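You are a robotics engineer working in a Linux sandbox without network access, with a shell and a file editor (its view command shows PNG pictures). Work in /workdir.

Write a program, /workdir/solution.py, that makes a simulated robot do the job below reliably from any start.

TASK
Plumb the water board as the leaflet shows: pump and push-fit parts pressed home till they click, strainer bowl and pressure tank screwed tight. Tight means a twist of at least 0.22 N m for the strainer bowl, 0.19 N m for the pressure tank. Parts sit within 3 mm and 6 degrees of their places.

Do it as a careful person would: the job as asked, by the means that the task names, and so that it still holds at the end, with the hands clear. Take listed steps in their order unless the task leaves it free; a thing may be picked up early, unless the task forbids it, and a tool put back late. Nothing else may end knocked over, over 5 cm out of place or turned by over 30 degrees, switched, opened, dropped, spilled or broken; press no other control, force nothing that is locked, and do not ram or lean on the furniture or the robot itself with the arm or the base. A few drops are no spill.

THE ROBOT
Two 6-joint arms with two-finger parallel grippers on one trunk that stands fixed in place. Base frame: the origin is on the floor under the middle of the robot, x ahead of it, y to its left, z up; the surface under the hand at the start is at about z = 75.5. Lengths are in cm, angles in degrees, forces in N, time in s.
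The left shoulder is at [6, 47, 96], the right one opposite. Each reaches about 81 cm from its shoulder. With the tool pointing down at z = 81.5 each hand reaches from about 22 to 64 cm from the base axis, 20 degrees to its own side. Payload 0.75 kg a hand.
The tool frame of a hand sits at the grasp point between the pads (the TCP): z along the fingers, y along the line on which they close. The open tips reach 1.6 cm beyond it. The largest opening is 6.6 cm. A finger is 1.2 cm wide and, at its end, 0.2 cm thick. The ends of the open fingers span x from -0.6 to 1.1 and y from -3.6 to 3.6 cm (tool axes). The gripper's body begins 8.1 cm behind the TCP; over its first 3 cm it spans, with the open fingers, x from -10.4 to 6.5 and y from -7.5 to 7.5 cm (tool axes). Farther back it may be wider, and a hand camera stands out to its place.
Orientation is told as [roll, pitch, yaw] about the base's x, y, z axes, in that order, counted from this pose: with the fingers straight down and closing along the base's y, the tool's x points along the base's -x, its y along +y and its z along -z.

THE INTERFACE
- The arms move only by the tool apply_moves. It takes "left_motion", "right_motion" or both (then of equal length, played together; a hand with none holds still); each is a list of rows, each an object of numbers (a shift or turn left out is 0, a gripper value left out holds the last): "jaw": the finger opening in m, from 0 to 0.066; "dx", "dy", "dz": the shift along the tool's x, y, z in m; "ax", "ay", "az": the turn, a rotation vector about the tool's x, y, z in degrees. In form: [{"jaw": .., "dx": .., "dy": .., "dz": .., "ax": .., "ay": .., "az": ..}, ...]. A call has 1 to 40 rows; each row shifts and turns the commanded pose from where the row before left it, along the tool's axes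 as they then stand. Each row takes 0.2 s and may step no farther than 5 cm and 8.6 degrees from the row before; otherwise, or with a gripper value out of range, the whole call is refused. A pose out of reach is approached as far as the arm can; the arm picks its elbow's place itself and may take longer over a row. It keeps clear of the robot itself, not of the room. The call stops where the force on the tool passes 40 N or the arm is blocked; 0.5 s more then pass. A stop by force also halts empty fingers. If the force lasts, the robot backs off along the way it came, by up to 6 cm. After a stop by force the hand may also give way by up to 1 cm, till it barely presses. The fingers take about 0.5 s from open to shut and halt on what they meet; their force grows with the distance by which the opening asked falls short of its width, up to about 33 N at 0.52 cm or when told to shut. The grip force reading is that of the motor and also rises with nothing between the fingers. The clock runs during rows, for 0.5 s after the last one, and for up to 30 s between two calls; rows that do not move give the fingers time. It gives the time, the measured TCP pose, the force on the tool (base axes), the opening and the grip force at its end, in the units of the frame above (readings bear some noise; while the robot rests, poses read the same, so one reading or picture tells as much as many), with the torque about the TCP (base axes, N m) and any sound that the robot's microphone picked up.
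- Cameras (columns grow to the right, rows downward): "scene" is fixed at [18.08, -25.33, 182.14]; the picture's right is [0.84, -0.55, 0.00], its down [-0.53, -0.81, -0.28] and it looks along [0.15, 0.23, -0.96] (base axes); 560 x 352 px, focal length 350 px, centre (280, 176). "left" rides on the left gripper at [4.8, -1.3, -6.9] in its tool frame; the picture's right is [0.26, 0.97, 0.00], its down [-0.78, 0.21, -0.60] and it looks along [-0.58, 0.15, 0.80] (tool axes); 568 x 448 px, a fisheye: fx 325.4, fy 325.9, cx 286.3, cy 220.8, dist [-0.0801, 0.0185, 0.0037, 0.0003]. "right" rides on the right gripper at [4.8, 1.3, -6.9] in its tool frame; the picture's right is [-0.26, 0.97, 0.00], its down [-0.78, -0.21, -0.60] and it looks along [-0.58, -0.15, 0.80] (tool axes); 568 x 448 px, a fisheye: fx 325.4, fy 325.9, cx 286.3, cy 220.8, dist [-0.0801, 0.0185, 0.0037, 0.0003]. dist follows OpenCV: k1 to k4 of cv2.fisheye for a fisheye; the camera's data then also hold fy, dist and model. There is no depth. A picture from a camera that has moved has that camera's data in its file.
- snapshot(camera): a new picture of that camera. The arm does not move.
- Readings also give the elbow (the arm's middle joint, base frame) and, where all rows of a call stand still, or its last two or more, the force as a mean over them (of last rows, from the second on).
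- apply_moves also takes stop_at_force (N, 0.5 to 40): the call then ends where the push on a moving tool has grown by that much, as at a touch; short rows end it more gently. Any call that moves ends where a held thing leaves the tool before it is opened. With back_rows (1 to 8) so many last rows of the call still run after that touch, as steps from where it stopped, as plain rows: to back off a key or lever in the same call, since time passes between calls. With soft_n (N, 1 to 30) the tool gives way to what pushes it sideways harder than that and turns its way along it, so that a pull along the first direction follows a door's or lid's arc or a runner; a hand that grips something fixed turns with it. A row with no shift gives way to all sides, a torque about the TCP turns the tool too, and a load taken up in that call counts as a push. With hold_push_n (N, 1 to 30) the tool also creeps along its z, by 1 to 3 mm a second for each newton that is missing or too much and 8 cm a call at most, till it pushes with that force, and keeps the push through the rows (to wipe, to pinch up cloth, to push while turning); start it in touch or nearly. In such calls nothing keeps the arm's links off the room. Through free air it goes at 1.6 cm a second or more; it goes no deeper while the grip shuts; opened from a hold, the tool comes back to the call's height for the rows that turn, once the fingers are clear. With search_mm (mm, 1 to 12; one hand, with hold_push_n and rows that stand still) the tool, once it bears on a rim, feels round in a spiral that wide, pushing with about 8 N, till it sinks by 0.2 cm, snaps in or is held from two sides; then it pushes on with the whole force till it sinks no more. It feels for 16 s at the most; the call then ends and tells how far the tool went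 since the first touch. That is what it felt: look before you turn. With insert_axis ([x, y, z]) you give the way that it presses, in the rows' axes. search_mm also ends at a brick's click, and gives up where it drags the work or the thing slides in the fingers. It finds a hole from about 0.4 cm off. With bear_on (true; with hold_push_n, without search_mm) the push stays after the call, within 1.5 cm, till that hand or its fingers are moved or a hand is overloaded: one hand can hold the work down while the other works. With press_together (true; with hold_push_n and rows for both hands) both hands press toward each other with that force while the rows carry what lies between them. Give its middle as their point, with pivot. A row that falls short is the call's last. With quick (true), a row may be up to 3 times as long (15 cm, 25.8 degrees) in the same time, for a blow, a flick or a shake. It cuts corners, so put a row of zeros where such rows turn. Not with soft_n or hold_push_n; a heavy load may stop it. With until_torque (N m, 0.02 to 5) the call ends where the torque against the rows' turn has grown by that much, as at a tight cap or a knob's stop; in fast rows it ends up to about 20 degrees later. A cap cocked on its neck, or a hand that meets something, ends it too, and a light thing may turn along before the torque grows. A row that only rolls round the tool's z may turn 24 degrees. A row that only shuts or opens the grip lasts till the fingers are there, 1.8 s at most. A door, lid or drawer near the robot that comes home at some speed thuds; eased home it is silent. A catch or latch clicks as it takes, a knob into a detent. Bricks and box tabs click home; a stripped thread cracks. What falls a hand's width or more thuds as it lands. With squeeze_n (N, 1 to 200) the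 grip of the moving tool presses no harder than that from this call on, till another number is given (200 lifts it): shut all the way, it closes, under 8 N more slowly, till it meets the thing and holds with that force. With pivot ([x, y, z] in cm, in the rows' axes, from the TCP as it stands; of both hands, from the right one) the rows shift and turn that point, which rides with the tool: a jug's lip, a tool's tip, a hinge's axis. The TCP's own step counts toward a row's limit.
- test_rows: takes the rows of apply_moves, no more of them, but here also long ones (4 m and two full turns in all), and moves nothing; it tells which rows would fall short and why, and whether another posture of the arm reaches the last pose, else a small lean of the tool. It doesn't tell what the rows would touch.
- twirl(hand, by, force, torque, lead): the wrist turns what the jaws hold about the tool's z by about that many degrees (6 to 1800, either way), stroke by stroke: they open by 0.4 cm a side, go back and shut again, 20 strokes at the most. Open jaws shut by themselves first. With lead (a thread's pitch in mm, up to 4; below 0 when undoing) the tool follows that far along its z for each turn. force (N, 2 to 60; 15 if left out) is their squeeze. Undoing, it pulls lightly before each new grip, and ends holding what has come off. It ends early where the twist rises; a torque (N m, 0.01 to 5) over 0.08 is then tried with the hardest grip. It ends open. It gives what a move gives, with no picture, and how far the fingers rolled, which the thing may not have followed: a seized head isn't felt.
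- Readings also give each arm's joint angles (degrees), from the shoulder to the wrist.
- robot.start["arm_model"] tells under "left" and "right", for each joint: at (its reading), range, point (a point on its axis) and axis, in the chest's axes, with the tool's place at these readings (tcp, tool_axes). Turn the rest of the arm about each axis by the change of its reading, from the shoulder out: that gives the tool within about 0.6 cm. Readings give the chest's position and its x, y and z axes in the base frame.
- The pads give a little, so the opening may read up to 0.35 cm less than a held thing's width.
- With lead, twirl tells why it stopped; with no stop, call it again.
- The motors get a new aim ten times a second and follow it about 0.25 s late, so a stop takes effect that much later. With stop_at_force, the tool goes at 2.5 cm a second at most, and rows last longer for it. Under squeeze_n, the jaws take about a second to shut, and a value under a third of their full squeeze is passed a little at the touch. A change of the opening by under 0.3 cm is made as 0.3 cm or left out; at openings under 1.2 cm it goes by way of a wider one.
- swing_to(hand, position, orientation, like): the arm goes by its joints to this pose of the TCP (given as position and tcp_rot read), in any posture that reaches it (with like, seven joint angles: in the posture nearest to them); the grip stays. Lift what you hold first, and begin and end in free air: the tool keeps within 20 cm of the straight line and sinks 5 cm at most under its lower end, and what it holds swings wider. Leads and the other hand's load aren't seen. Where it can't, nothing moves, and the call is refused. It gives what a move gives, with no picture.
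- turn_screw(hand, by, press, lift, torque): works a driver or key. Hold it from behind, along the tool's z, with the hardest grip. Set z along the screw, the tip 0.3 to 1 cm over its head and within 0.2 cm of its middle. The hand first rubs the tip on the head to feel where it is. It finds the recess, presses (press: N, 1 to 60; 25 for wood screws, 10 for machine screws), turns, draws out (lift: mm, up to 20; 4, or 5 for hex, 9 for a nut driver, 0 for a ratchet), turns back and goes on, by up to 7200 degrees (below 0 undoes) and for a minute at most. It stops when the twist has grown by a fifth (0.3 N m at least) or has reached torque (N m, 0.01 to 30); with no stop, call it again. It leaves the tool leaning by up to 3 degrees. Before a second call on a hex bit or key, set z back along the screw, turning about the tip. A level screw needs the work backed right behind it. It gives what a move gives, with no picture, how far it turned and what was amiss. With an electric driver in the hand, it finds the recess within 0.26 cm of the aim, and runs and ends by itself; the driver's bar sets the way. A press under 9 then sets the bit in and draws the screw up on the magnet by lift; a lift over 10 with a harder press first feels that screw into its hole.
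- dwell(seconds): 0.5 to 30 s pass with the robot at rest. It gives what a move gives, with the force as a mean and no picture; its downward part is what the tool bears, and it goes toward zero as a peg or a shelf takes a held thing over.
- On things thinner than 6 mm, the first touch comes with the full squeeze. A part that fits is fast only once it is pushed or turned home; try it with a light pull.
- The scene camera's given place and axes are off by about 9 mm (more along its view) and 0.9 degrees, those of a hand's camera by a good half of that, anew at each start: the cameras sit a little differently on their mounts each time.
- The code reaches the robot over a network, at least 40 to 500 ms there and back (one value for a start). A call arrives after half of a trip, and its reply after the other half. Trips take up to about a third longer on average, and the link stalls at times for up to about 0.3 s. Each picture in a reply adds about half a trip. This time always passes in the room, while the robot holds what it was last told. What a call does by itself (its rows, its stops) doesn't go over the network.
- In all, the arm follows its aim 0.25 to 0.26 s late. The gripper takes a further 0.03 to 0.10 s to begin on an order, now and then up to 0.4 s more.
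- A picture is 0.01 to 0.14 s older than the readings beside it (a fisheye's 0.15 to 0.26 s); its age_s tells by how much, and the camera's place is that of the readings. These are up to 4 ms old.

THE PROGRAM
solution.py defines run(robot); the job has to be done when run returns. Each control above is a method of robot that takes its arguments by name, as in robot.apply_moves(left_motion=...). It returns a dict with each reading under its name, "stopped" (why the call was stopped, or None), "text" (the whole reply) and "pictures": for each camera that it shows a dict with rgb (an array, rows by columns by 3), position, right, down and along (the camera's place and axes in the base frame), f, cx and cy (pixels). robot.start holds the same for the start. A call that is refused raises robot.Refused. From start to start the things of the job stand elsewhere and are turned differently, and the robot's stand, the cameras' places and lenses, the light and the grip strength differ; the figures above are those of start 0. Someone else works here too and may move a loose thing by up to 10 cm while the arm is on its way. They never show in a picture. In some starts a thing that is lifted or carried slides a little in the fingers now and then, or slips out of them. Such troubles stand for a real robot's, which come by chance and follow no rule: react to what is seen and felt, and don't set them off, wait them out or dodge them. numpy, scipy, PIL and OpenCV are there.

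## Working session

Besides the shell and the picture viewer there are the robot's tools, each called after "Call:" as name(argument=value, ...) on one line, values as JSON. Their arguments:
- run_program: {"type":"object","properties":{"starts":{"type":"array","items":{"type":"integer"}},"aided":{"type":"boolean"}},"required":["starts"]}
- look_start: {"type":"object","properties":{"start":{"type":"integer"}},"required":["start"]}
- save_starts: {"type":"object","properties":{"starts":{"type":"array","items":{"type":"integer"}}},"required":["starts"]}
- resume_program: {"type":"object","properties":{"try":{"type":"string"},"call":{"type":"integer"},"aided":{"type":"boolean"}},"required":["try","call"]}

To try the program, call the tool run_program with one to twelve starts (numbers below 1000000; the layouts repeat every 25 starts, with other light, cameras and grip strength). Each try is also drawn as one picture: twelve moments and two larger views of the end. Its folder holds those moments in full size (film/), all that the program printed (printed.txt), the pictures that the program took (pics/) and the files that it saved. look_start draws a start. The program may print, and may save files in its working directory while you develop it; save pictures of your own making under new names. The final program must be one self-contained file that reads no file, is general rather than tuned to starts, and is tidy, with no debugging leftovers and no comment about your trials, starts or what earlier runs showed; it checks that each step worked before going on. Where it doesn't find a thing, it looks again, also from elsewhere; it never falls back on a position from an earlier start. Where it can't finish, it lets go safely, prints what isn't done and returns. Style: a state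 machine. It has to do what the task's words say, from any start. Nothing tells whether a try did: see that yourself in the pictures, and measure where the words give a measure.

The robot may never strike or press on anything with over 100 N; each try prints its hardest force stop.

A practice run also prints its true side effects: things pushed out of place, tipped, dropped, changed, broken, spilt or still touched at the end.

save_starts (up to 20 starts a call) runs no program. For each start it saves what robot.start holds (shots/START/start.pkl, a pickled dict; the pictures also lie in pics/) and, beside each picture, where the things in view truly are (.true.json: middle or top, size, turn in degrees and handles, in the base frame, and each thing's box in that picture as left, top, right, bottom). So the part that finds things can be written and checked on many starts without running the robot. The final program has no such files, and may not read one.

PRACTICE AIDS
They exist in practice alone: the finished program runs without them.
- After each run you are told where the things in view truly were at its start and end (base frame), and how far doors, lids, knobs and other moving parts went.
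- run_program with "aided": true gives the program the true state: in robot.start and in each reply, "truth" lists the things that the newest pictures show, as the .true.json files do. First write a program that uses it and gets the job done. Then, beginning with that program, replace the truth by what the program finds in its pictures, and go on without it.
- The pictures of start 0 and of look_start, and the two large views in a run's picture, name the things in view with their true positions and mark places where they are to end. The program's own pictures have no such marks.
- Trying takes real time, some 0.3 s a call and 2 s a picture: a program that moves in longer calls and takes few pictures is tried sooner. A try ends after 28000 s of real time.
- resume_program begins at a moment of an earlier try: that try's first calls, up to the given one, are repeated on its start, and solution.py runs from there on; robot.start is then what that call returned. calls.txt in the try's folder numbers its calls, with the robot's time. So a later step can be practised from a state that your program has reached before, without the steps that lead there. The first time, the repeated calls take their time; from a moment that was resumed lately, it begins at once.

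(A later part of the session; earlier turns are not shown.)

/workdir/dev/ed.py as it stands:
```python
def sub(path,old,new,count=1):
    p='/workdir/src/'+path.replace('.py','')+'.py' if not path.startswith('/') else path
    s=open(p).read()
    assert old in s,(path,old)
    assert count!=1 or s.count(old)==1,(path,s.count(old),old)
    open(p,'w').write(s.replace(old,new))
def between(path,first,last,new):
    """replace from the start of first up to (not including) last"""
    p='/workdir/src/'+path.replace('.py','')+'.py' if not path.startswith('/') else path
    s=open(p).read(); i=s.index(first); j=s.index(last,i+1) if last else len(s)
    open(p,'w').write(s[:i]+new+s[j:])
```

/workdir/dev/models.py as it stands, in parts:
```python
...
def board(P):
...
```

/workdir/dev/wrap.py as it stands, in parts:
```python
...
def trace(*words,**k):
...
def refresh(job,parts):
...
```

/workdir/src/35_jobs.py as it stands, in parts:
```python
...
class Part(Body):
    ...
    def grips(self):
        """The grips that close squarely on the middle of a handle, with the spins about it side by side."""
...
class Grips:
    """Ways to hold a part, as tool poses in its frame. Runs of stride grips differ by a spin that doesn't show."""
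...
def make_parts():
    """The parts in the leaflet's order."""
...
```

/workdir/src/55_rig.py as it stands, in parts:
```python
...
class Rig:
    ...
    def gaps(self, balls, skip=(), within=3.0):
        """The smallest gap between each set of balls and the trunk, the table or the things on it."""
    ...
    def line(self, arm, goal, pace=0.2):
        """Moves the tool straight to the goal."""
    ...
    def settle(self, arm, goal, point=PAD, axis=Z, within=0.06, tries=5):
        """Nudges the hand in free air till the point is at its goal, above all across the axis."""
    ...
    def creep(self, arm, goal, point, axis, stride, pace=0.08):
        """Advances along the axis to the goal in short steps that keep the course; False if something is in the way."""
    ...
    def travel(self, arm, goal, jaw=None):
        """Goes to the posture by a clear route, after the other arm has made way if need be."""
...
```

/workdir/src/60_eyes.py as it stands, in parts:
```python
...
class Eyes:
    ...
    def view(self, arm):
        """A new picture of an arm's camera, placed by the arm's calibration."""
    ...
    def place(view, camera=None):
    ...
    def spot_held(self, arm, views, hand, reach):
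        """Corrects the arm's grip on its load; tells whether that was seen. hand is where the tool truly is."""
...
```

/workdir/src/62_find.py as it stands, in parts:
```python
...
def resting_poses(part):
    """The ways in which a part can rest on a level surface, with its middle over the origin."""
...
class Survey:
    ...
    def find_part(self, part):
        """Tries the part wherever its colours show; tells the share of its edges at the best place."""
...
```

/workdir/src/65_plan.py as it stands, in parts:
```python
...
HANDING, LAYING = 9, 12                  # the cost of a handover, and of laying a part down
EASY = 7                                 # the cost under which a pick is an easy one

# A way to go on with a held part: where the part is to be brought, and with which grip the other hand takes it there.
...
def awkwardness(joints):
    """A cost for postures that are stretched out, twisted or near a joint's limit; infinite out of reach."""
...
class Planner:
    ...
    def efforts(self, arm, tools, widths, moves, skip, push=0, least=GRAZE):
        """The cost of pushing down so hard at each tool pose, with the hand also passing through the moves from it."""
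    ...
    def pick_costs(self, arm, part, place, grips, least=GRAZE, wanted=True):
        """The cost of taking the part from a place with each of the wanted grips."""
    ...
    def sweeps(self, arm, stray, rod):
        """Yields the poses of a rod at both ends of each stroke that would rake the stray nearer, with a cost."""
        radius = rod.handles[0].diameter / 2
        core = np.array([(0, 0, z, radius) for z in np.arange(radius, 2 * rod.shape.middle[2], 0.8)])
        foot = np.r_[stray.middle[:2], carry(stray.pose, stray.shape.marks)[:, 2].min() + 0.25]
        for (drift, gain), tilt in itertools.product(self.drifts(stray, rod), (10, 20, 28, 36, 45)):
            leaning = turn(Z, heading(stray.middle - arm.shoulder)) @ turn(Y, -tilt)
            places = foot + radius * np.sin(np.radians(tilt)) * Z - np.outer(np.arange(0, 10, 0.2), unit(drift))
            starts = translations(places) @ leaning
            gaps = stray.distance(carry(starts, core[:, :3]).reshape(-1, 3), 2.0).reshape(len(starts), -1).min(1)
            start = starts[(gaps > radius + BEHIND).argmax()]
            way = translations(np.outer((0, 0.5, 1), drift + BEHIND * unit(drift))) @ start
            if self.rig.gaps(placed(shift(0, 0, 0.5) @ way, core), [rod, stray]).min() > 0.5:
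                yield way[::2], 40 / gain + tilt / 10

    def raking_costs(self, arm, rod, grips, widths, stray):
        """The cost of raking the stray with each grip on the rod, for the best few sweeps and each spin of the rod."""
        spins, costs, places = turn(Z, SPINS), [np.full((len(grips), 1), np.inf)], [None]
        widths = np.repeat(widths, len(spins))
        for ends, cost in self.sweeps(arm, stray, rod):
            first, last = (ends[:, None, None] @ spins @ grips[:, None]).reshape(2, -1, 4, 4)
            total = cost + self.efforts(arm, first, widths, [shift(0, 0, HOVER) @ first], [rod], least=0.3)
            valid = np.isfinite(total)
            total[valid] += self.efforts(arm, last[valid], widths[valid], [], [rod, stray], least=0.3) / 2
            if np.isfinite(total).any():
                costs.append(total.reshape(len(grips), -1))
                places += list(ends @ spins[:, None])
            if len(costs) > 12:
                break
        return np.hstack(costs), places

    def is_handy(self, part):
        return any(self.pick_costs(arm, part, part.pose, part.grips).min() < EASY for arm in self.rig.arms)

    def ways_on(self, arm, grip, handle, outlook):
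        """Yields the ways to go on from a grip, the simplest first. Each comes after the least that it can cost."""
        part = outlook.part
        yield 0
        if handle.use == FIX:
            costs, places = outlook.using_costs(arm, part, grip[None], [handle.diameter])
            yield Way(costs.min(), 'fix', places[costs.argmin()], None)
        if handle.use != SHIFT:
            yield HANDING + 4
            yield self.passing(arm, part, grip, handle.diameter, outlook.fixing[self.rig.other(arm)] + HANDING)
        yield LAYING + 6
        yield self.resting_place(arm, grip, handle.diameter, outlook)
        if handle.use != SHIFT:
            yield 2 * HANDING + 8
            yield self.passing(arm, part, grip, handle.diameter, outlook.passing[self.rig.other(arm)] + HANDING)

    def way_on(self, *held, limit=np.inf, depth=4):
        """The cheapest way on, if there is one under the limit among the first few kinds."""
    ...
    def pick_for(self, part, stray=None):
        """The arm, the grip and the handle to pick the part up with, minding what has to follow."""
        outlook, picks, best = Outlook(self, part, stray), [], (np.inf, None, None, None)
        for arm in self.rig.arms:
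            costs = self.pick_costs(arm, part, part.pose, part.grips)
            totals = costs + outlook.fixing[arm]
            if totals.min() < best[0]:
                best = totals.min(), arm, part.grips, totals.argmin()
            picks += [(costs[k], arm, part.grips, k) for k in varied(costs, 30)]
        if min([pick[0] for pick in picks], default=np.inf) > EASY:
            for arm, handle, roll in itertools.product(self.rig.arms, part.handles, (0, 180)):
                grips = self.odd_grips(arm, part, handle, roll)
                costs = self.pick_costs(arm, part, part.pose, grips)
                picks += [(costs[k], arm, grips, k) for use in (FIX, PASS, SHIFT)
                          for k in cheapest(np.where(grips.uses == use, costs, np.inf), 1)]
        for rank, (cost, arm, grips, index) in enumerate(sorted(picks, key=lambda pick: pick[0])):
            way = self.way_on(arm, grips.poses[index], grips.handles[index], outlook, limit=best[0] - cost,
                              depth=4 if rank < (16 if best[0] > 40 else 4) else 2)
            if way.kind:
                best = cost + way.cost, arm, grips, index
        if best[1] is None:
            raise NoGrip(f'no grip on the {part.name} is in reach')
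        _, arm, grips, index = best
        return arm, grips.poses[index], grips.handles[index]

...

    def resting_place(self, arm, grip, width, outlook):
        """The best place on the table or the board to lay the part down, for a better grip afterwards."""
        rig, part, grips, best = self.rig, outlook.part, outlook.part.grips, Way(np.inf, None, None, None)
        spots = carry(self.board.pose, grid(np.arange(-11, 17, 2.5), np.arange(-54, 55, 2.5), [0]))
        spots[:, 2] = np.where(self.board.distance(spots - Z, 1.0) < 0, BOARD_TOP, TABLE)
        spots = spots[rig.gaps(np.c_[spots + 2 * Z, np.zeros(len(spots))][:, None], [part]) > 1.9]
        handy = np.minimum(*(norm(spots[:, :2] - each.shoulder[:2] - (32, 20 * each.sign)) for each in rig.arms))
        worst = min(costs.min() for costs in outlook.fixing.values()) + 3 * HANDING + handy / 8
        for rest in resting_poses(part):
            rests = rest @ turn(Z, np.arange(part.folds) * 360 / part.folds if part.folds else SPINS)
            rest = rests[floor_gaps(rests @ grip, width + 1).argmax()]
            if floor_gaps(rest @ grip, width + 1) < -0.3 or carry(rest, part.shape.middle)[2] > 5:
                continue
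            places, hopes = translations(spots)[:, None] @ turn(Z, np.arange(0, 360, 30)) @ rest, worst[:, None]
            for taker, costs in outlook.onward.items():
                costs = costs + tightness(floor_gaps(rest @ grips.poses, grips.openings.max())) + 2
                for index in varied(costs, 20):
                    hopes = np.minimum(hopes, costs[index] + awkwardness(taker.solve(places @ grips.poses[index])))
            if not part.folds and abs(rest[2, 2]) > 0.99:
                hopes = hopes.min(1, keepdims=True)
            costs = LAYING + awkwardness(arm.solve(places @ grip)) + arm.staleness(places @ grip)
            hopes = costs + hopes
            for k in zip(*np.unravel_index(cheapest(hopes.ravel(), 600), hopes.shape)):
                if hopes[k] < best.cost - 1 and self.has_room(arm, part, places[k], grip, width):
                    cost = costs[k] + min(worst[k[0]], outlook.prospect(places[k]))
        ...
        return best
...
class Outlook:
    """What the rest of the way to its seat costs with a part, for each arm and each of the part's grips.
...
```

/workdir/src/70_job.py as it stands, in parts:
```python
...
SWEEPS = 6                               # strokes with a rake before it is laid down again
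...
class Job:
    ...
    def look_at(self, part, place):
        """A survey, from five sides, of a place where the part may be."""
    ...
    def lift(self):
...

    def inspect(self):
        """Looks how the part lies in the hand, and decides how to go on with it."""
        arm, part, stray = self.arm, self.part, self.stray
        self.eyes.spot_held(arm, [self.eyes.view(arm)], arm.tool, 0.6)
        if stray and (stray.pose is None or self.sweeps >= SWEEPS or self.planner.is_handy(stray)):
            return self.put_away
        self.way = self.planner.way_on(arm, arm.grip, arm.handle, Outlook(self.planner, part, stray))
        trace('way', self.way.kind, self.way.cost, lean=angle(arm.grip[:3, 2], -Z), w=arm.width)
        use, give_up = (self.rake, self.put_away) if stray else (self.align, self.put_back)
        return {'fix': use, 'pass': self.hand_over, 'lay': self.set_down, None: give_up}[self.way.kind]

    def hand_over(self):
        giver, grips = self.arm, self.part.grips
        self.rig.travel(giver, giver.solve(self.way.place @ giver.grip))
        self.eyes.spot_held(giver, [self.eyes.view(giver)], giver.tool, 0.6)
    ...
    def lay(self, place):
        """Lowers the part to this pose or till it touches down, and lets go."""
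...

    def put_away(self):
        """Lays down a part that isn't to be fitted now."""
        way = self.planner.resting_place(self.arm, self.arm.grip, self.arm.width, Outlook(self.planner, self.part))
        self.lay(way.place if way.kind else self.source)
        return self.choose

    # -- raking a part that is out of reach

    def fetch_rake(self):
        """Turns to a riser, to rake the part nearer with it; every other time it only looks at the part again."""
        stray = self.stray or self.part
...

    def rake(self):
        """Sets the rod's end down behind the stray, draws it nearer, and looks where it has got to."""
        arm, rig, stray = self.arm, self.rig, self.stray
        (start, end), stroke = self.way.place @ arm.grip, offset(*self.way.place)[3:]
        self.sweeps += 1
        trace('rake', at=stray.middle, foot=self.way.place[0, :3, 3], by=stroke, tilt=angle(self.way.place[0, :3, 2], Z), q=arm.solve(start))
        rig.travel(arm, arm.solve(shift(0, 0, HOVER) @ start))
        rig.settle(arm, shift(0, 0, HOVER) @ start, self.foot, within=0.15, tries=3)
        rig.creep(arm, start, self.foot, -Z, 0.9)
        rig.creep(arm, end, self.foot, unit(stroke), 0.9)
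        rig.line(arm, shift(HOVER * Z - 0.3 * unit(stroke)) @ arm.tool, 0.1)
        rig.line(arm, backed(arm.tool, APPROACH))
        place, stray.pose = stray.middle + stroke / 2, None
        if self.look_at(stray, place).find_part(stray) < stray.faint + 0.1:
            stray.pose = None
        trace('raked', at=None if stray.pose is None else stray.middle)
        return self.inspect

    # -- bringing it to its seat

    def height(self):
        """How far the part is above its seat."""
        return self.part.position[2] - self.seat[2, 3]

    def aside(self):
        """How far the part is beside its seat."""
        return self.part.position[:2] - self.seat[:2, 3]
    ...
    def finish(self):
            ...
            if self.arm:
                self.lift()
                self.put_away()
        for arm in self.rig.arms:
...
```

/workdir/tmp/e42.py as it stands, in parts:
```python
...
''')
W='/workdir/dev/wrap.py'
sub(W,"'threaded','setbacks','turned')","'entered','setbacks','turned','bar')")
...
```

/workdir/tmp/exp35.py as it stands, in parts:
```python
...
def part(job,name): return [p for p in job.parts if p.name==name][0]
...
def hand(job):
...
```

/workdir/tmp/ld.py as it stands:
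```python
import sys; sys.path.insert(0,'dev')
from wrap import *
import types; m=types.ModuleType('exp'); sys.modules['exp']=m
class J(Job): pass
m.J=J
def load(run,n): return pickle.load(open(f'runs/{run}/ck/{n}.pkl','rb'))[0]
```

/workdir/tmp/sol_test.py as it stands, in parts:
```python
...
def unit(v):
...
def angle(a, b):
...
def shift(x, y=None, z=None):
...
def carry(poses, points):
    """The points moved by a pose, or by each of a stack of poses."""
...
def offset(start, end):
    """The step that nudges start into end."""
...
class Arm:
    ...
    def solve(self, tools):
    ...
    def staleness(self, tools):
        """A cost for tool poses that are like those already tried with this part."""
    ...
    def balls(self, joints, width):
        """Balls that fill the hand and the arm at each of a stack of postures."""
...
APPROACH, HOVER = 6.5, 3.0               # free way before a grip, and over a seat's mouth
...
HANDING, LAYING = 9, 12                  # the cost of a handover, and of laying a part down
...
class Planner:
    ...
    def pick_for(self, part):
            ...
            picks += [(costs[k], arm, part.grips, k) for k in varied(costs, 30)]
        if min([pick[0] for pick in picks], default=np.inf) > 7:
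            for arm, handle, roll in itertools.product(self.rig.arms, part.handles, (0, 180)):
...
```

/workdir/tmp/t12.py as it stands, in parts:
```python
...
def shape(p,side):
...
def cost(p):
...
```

```bash
cd /workdir && python3 - <<'E'
import sys; sys.path.insert(0,'tmp')
from ld import *
job=load('056_start614',63); arm=job.arm; s,e=job.way.place@arm.grip
for f in np.linspace(0,1,9):
    t=shift(f*(e-s)[:3,3])@s; b=arm.balls(arm.solve(t),arm.width)
    g=[job.rig.gaps(x[None],[job.part,job.stray]) for x in b]; k=np.argmin(g); print(round(f,2),t[:3,3].round(1),round(g[k],2),b[k].round(1))
E
python3 - <<'E'
import sys; sys.path.insert(0,'/workdir/dev')
from ed import *
sub('65_plan','''        """Yields the poses of a rod at both ends of each stroke that would rake the stray nearer, with a cost."""''','''        """Yields the poses of a rod along each stroke that would rake the stray nearer, with a cost."""''')
sub('65_plan','np.outer((0, 0.5, 1), drift','np.outer(np.linspace(0, 1, 5), drift')
sub('65_plan','yield way[::2], 40','yield way, 40')
between('65_plan','        for ends, cost in self.sweeps(arm, stray, rod):','            if len(costs) > 12:','''        for way, cost in self.sweeps(arm, stray, rod):
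            tools = (way[:, None, None] @ spins @ grips[:, None]).reshape(len(way), -1, 4, 4)
            total = cost + self.efforts(arm, tools[0], widths, [shift(0, 0, HOVER) @ tools[0]], [rod], least=0.4)
            valid = np.isfinite(total)
            total[valid] += self.efforts(arm, tools[-1, valid], widths[valid], tools[1:-1, valid], [rod, stray], least=0.4)
            if np.isfinite(total).any():
                costs.append(total.reshape(len(grips), -1))
                places += list(way[[0, -1]] @ spins[:, None])
''')
between('65_plan','    def is_handy(self, part):','    def ways_on(self','''    def is_handy(self, part):
        """Whether a hand can take the part with some room to spare."""
        with contextlib.suppress(NoGrip):
            arm, grip, handle = self.pick_for(part)
            return self.pick_costs(arm, part, part.pose, Grips(part, grip[None], [handle]))[0] < 18
        return False

''')
sub('65_plan','''EASY = 7                                 # the cost under which a pick is an easy one
''','')
sub('65_plan',"default=np.inf) > EASY:","default=np.inf) > 7:")
sub('65_plan','''    def resting_place(self, arm, grip, width, outlook):
        """The best place on the table or the board to lay the part down, for a better grip afterwards."""
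''','''    def resting_place(self, arm, grip, width, outlook, busy=()):
        """The best place on the table or the board to lay the part down, for a better grip afterwards.

        It keeps away from the busy points, where the hands have work to do in the meantime.
        """
''')
sub('65_plan','''        for rest in resting_poses(part):
            rests = rest @''','''        crowding = 15 * np.exp(-(cdist(spots[:, :2], np.reshape(busy, (-1, 3))[:, :2]) / 8) ** 2).sum(1, keepdims=True)
        for rest in resting_poses(part):
            rests = rest @''')
sub('65_plan','''            costs = LAYING + awkwardness(arm.solve(places @ grip)) + arm.staleness(places @ grip)''','''            costs = LAYING + crowding + awkwardness(arm.solve(places @ grip)) + arm.staleness(places @ grip)''')
between('70_job','    def inspect(self):','    def hand_over','''    def inspect(self):
        """Looks how the part lies in the hand."""
        self.eyes.spot_held(self.arm, [self.eyes.view(self.arm)], self.arm.tool, 0.6)
        return self.size_up if self.sweeps else self.decide

    def decide(self):
        """Chooses how to go on with the part as it is held."""
        arm = self.arm
        self.way = self.planner.way_on(arm, arm.grip, arm.handle, Outlook(self.planner, self.part, self.stray))
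        trace('way', self.way.kind, self.way.cost, lean=angle(arm.grip[:3, 2], -Z), w=arm.width)
        use, give_up = (self.rake, self.put_away) if self.stray else (self.align, self.put_back)
        return {'fix': use, 'pass': self.hand_over, 'lay': self.set_down, None: give_up}[self.way.kind]

''')
between('70_job','    def put_away(self):','    # -- raking a part','''    def put_away(self):
        """Lays down a part that isn't to be fitted now, out of the way of those that are."""
        arm, waiting = self.arm, [part for part in self.parts if not part.fitted and part is not self.part]
        busy = [carry(self.board.pose @ part.seat, part.shape.middle) for part in waiting]
        busy += [part.middle for part in waiting if part.pose is not None]
        way = self.planner.resting_place(arm, arm.grip, arm.width, Outlook(self.planner, self.part), busy)
        self.lay(way.place if way.kind else self.source)
        return self.choose

''')
between('70_job','    def rake(self):','    # -- bringing it to its seat','''    def rake(self):
        """Sets the rod's end down behind the stray, and draws it nearer."""
        arm, rig = self.arm, self.rig
        (start, end), stroke = self.way.place @ arm.grip, offset(*self.way.place)[3:]
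        self.sweeps += 1
        arm.tried.append(start)
        trace('rake', at=self.stray.middle, foot=self.way.place[0, :3, 3], by=stroke, tilt=angle(self.way.place[0, :3, 2], Z), q=arm.solve(start))
        rig.travel(arm, arm.solve(shift(0, 0, HOVER) @ start))
        rig.settle(arm, shift(0, 0, HOVER) @ start, self.foot, within=0.15, tries=3)
        if rig.creep(arm, start, self.foot, -Z, 0.9):
            rig.creep(arm, end, self.foot, unit(stroke), 0.9)
        rig.line(arm, shift(HOVER * Z - 0.3 * unit(stroke)) @ arm.tool, 0.1)
        return self.inspect

    def size_up(self):
        """Looks where the stray has got to, and whether that will do."""
        stray = self.stray
        if stray.pose is not None:
            place, stray.pose = stray.middle, None
            if self.look_at(stray, place).find_part(stray) < stray.faint + 0.1:
                stray.pose = None
        trace('raked', at=None if stray.pose is None else stray.middle)
        enough = stray.pose is None or self.sweeps >= SWEEPS or self.planner.is_handy(stray)
        return self.put_away if enough else self.decide

''')
sub('70_job','''                self.lift()
                self.put_away()''','''                self.lift()
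                self.put_away()''')
E
(python3 tmp/rk.py > tmp/rk.txt 2>&1 &)
cat > tmp/pa.py <<'E'
import sys; sys.path.insert(0,'tmp')
from ld import *
for n in (143,275):
    job=load('056_start614',n); job.__class__=Job; refresh(job,make_parts()); out=[]
    job.lay=lambda place: out.append(place); t=time.process_time(); job.put_away(); print(n,out[0][:3,3].round(1),angle(out[0][:3,2],Z).round(),time.process_time()-t)
for n in (204,252):
    job=load('056_start614',n); t=time.process_time(); print(n,job.stray.middle,job.planner.is_handy(job.stray),time.process_time()-t)
E
python3 tmp/pa.py; sleep 45; cat tmp/rk.txt
```

```text
0.0 [62.9  8.4 78.2] 0.8 [57.8 21.2 83.   2.9]
0.12 [62.9  7.6 78.2] 0.52 [53.  12.  81.7  2.4]
0.25 [62.9  6.8 78.2] 0.32 [53.  11.2 81.7  2.4]
0.38 [62.9  6.  78.2] 0.26 [53.  10.4 81.7  2.4]
0.5 [62.9  5.1 78.2] 0.27 [53.1 10.6 79.8  1.1]
0.62 [62.9  4.3 78.2] 0.35 [53.1  9.8 79.8  1.1]
0.75 [62.9  3.5 78.2] 0.68 [53.1  9.  79.8  1.1]
0.88 [62.9  2.7 78.2] 0.72 [53.   7.1 81.7  2.4]
1.0 [62.9  1.8 78.2] 0.4 [53.   6.2 81.7  2.4]
143 [38.  57.7 74. ] 0.0 1.6885760189999997
275 [36.7 -4.8 75.5] 0.0 1.939234714
204 [65.33 -6.76 75.03] True 9.548762186
252 [ 65.35 -12.29  75.03] True 12.299487979
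14 short link RAKE left fix 31.4 lean 0 z 4.6 q [ 33.  57.  62.   8.  20. -75.] start [66.2  6.9 74.7] by [ 0.  -6.6  0. ] tilt 45 19s
18 stop RAKE left fix 39.7 lean 10 z 5.7 q [ 20.  70.  39. -19.  20.  42.] start [81.  22.4 74.7] by [-4.7 -4.7  0. ] tilt 45 33s
10 screen RAKE left fix 30.3 lean 20 z 4.6 q [   5.   69.   45.   70.   19. -117.] start [82.  32.7 74.7] by [-3.3  5.7  0. ] tilt 45 9s
```

```bash
cd /workdir; ls; ls src dev; cat dev/build.py; wc -l src/*; diff -rq src tmp/src_bak_054
```

```text
dev
pics
runs
shots
solution.py
src
start0
tmp
dev:
P.json
S.py
__pycache__
build.py
dims.py
ed.py
exp.py
exp1.py
exp2.py
exp3.py
exp_full.py
geo.py
lib0.py
models.py
tru.py
wrap.py

src:
00_head.py
05_trace.py
10_math.py
20_solids.py
30_parts.py
35_jobs.py
40_fit.py
50_arm.py
55_rig.py
60_eyes.py
62_find.py
65_plan.py
70_job.py
import glob,sys,os,ast
def text(): return '\n\n'.join(open(f).read().rstrip('\n')+'\n' for f in sorted(glob.glob('/workdir/src/*.py')))
def tidy():
    src='\n\n'.join(open(f).read().rstrip('\n')+'\n' for f in sorted(glob.glob('/workdir/src/*.py')) if '05_trace' not in f)
    lines=src.split('\n'); drop=set()
    for node in ast.walk(ast.parse(src)):
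        if isinstance(node,ast.Expr) and isinstance(node.value,ast.Call):
            f=node.value.func
            if isinstance(f,ast.Name) and f.id=='trace' or isinstance(f,ast.Attribute) and f.attr=='show':
                drop|=set(range(node.lineno-1,node.end_lineno))
        if isinstance(node,ast.FunctionDef) and node.name=='show':
            drop|=set(range(node.lineno-1,node.end_lineno+1))
    out='\n'.join(l for k,l in enumerate(lines) if k not in drop)
    tree=ast.parse(out)
    # unused locals
    for fn in ast.walk(tree):
        if isinstance(fn,ast.FunctionDef):
            st={n.id for n in ast.walk(fn) if isinstance(n,ast.Name) and isinstance(n.ctx,ast.Store)}|{a.arg for a in fn.args.args}
            ld={n.id for n in ast.walk(fn) if isinstance(n,ast.Name) and isinstance(n.ctx,ast.Load)}
            if un:=st-ld-{'_','self'}: print('unused',fn.name,un)
    names={n.id for n in ast.walk(tree) if isinstance(n,ast.Name) and isinstance(n.ctx,ast.Load)}|{n.attr for n in ast.walk(tree) if isinstance(n,ast.Attribute) and isinstance(n.ctx,ast.Load)}
    defs={n.name for n in ast.walk(tree) if isinstance(n,(ast.FunctionDef,ast.ClassDef))}|{n.attr for n in ast.walk(tree) if isinstance(n,ast.Attribute) and isinstance(n.ctx,ast.Store)}|{t.id for n in tree.body if isinstance(n,ast.Assign) for t in ast.walk(n) if isinstance(t,ast.Name)}
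    print('never used:',sorted(defs-names-{'run','__init__','__len__'}))
    print(len(out.split('\n')),'lines; longest',max(map(len,out.split('\n'))))
    return out
if __name__=='__main__': open(sys.argv[1] if len(sys.argv)>1 else '/workdir/solution.py','w').write(tidy())
    23 src/00_head.py
     2 src/05_trace.py
   121 src/10_math.py
   201 src/20_solids.py
   155 src/30_parts.py
   162 src/35_jobs.py
   209 src/40_fit.py
   213 src/50_arm.py
   288 src/55_rig.py
   232 src/60_eyes.py
   220 src/62_find.py
   391 src/65_plan.py
   678 src/70_job.py
  2895 total
Files src/35_jobs.py and tmp/src_bak_054/35_jobs.py differ
Files src/55_rig.py and tmp/src_bak_054/55_rig.py differ
Files src/62_find.py and tmp/src_bak_054/62_find.py differ
Files src/65_plan.py and tmp/src_bak_054/65_plan.py differ
Files src/70_job.py and tmp/src_bak_054/70_job.py differ
```

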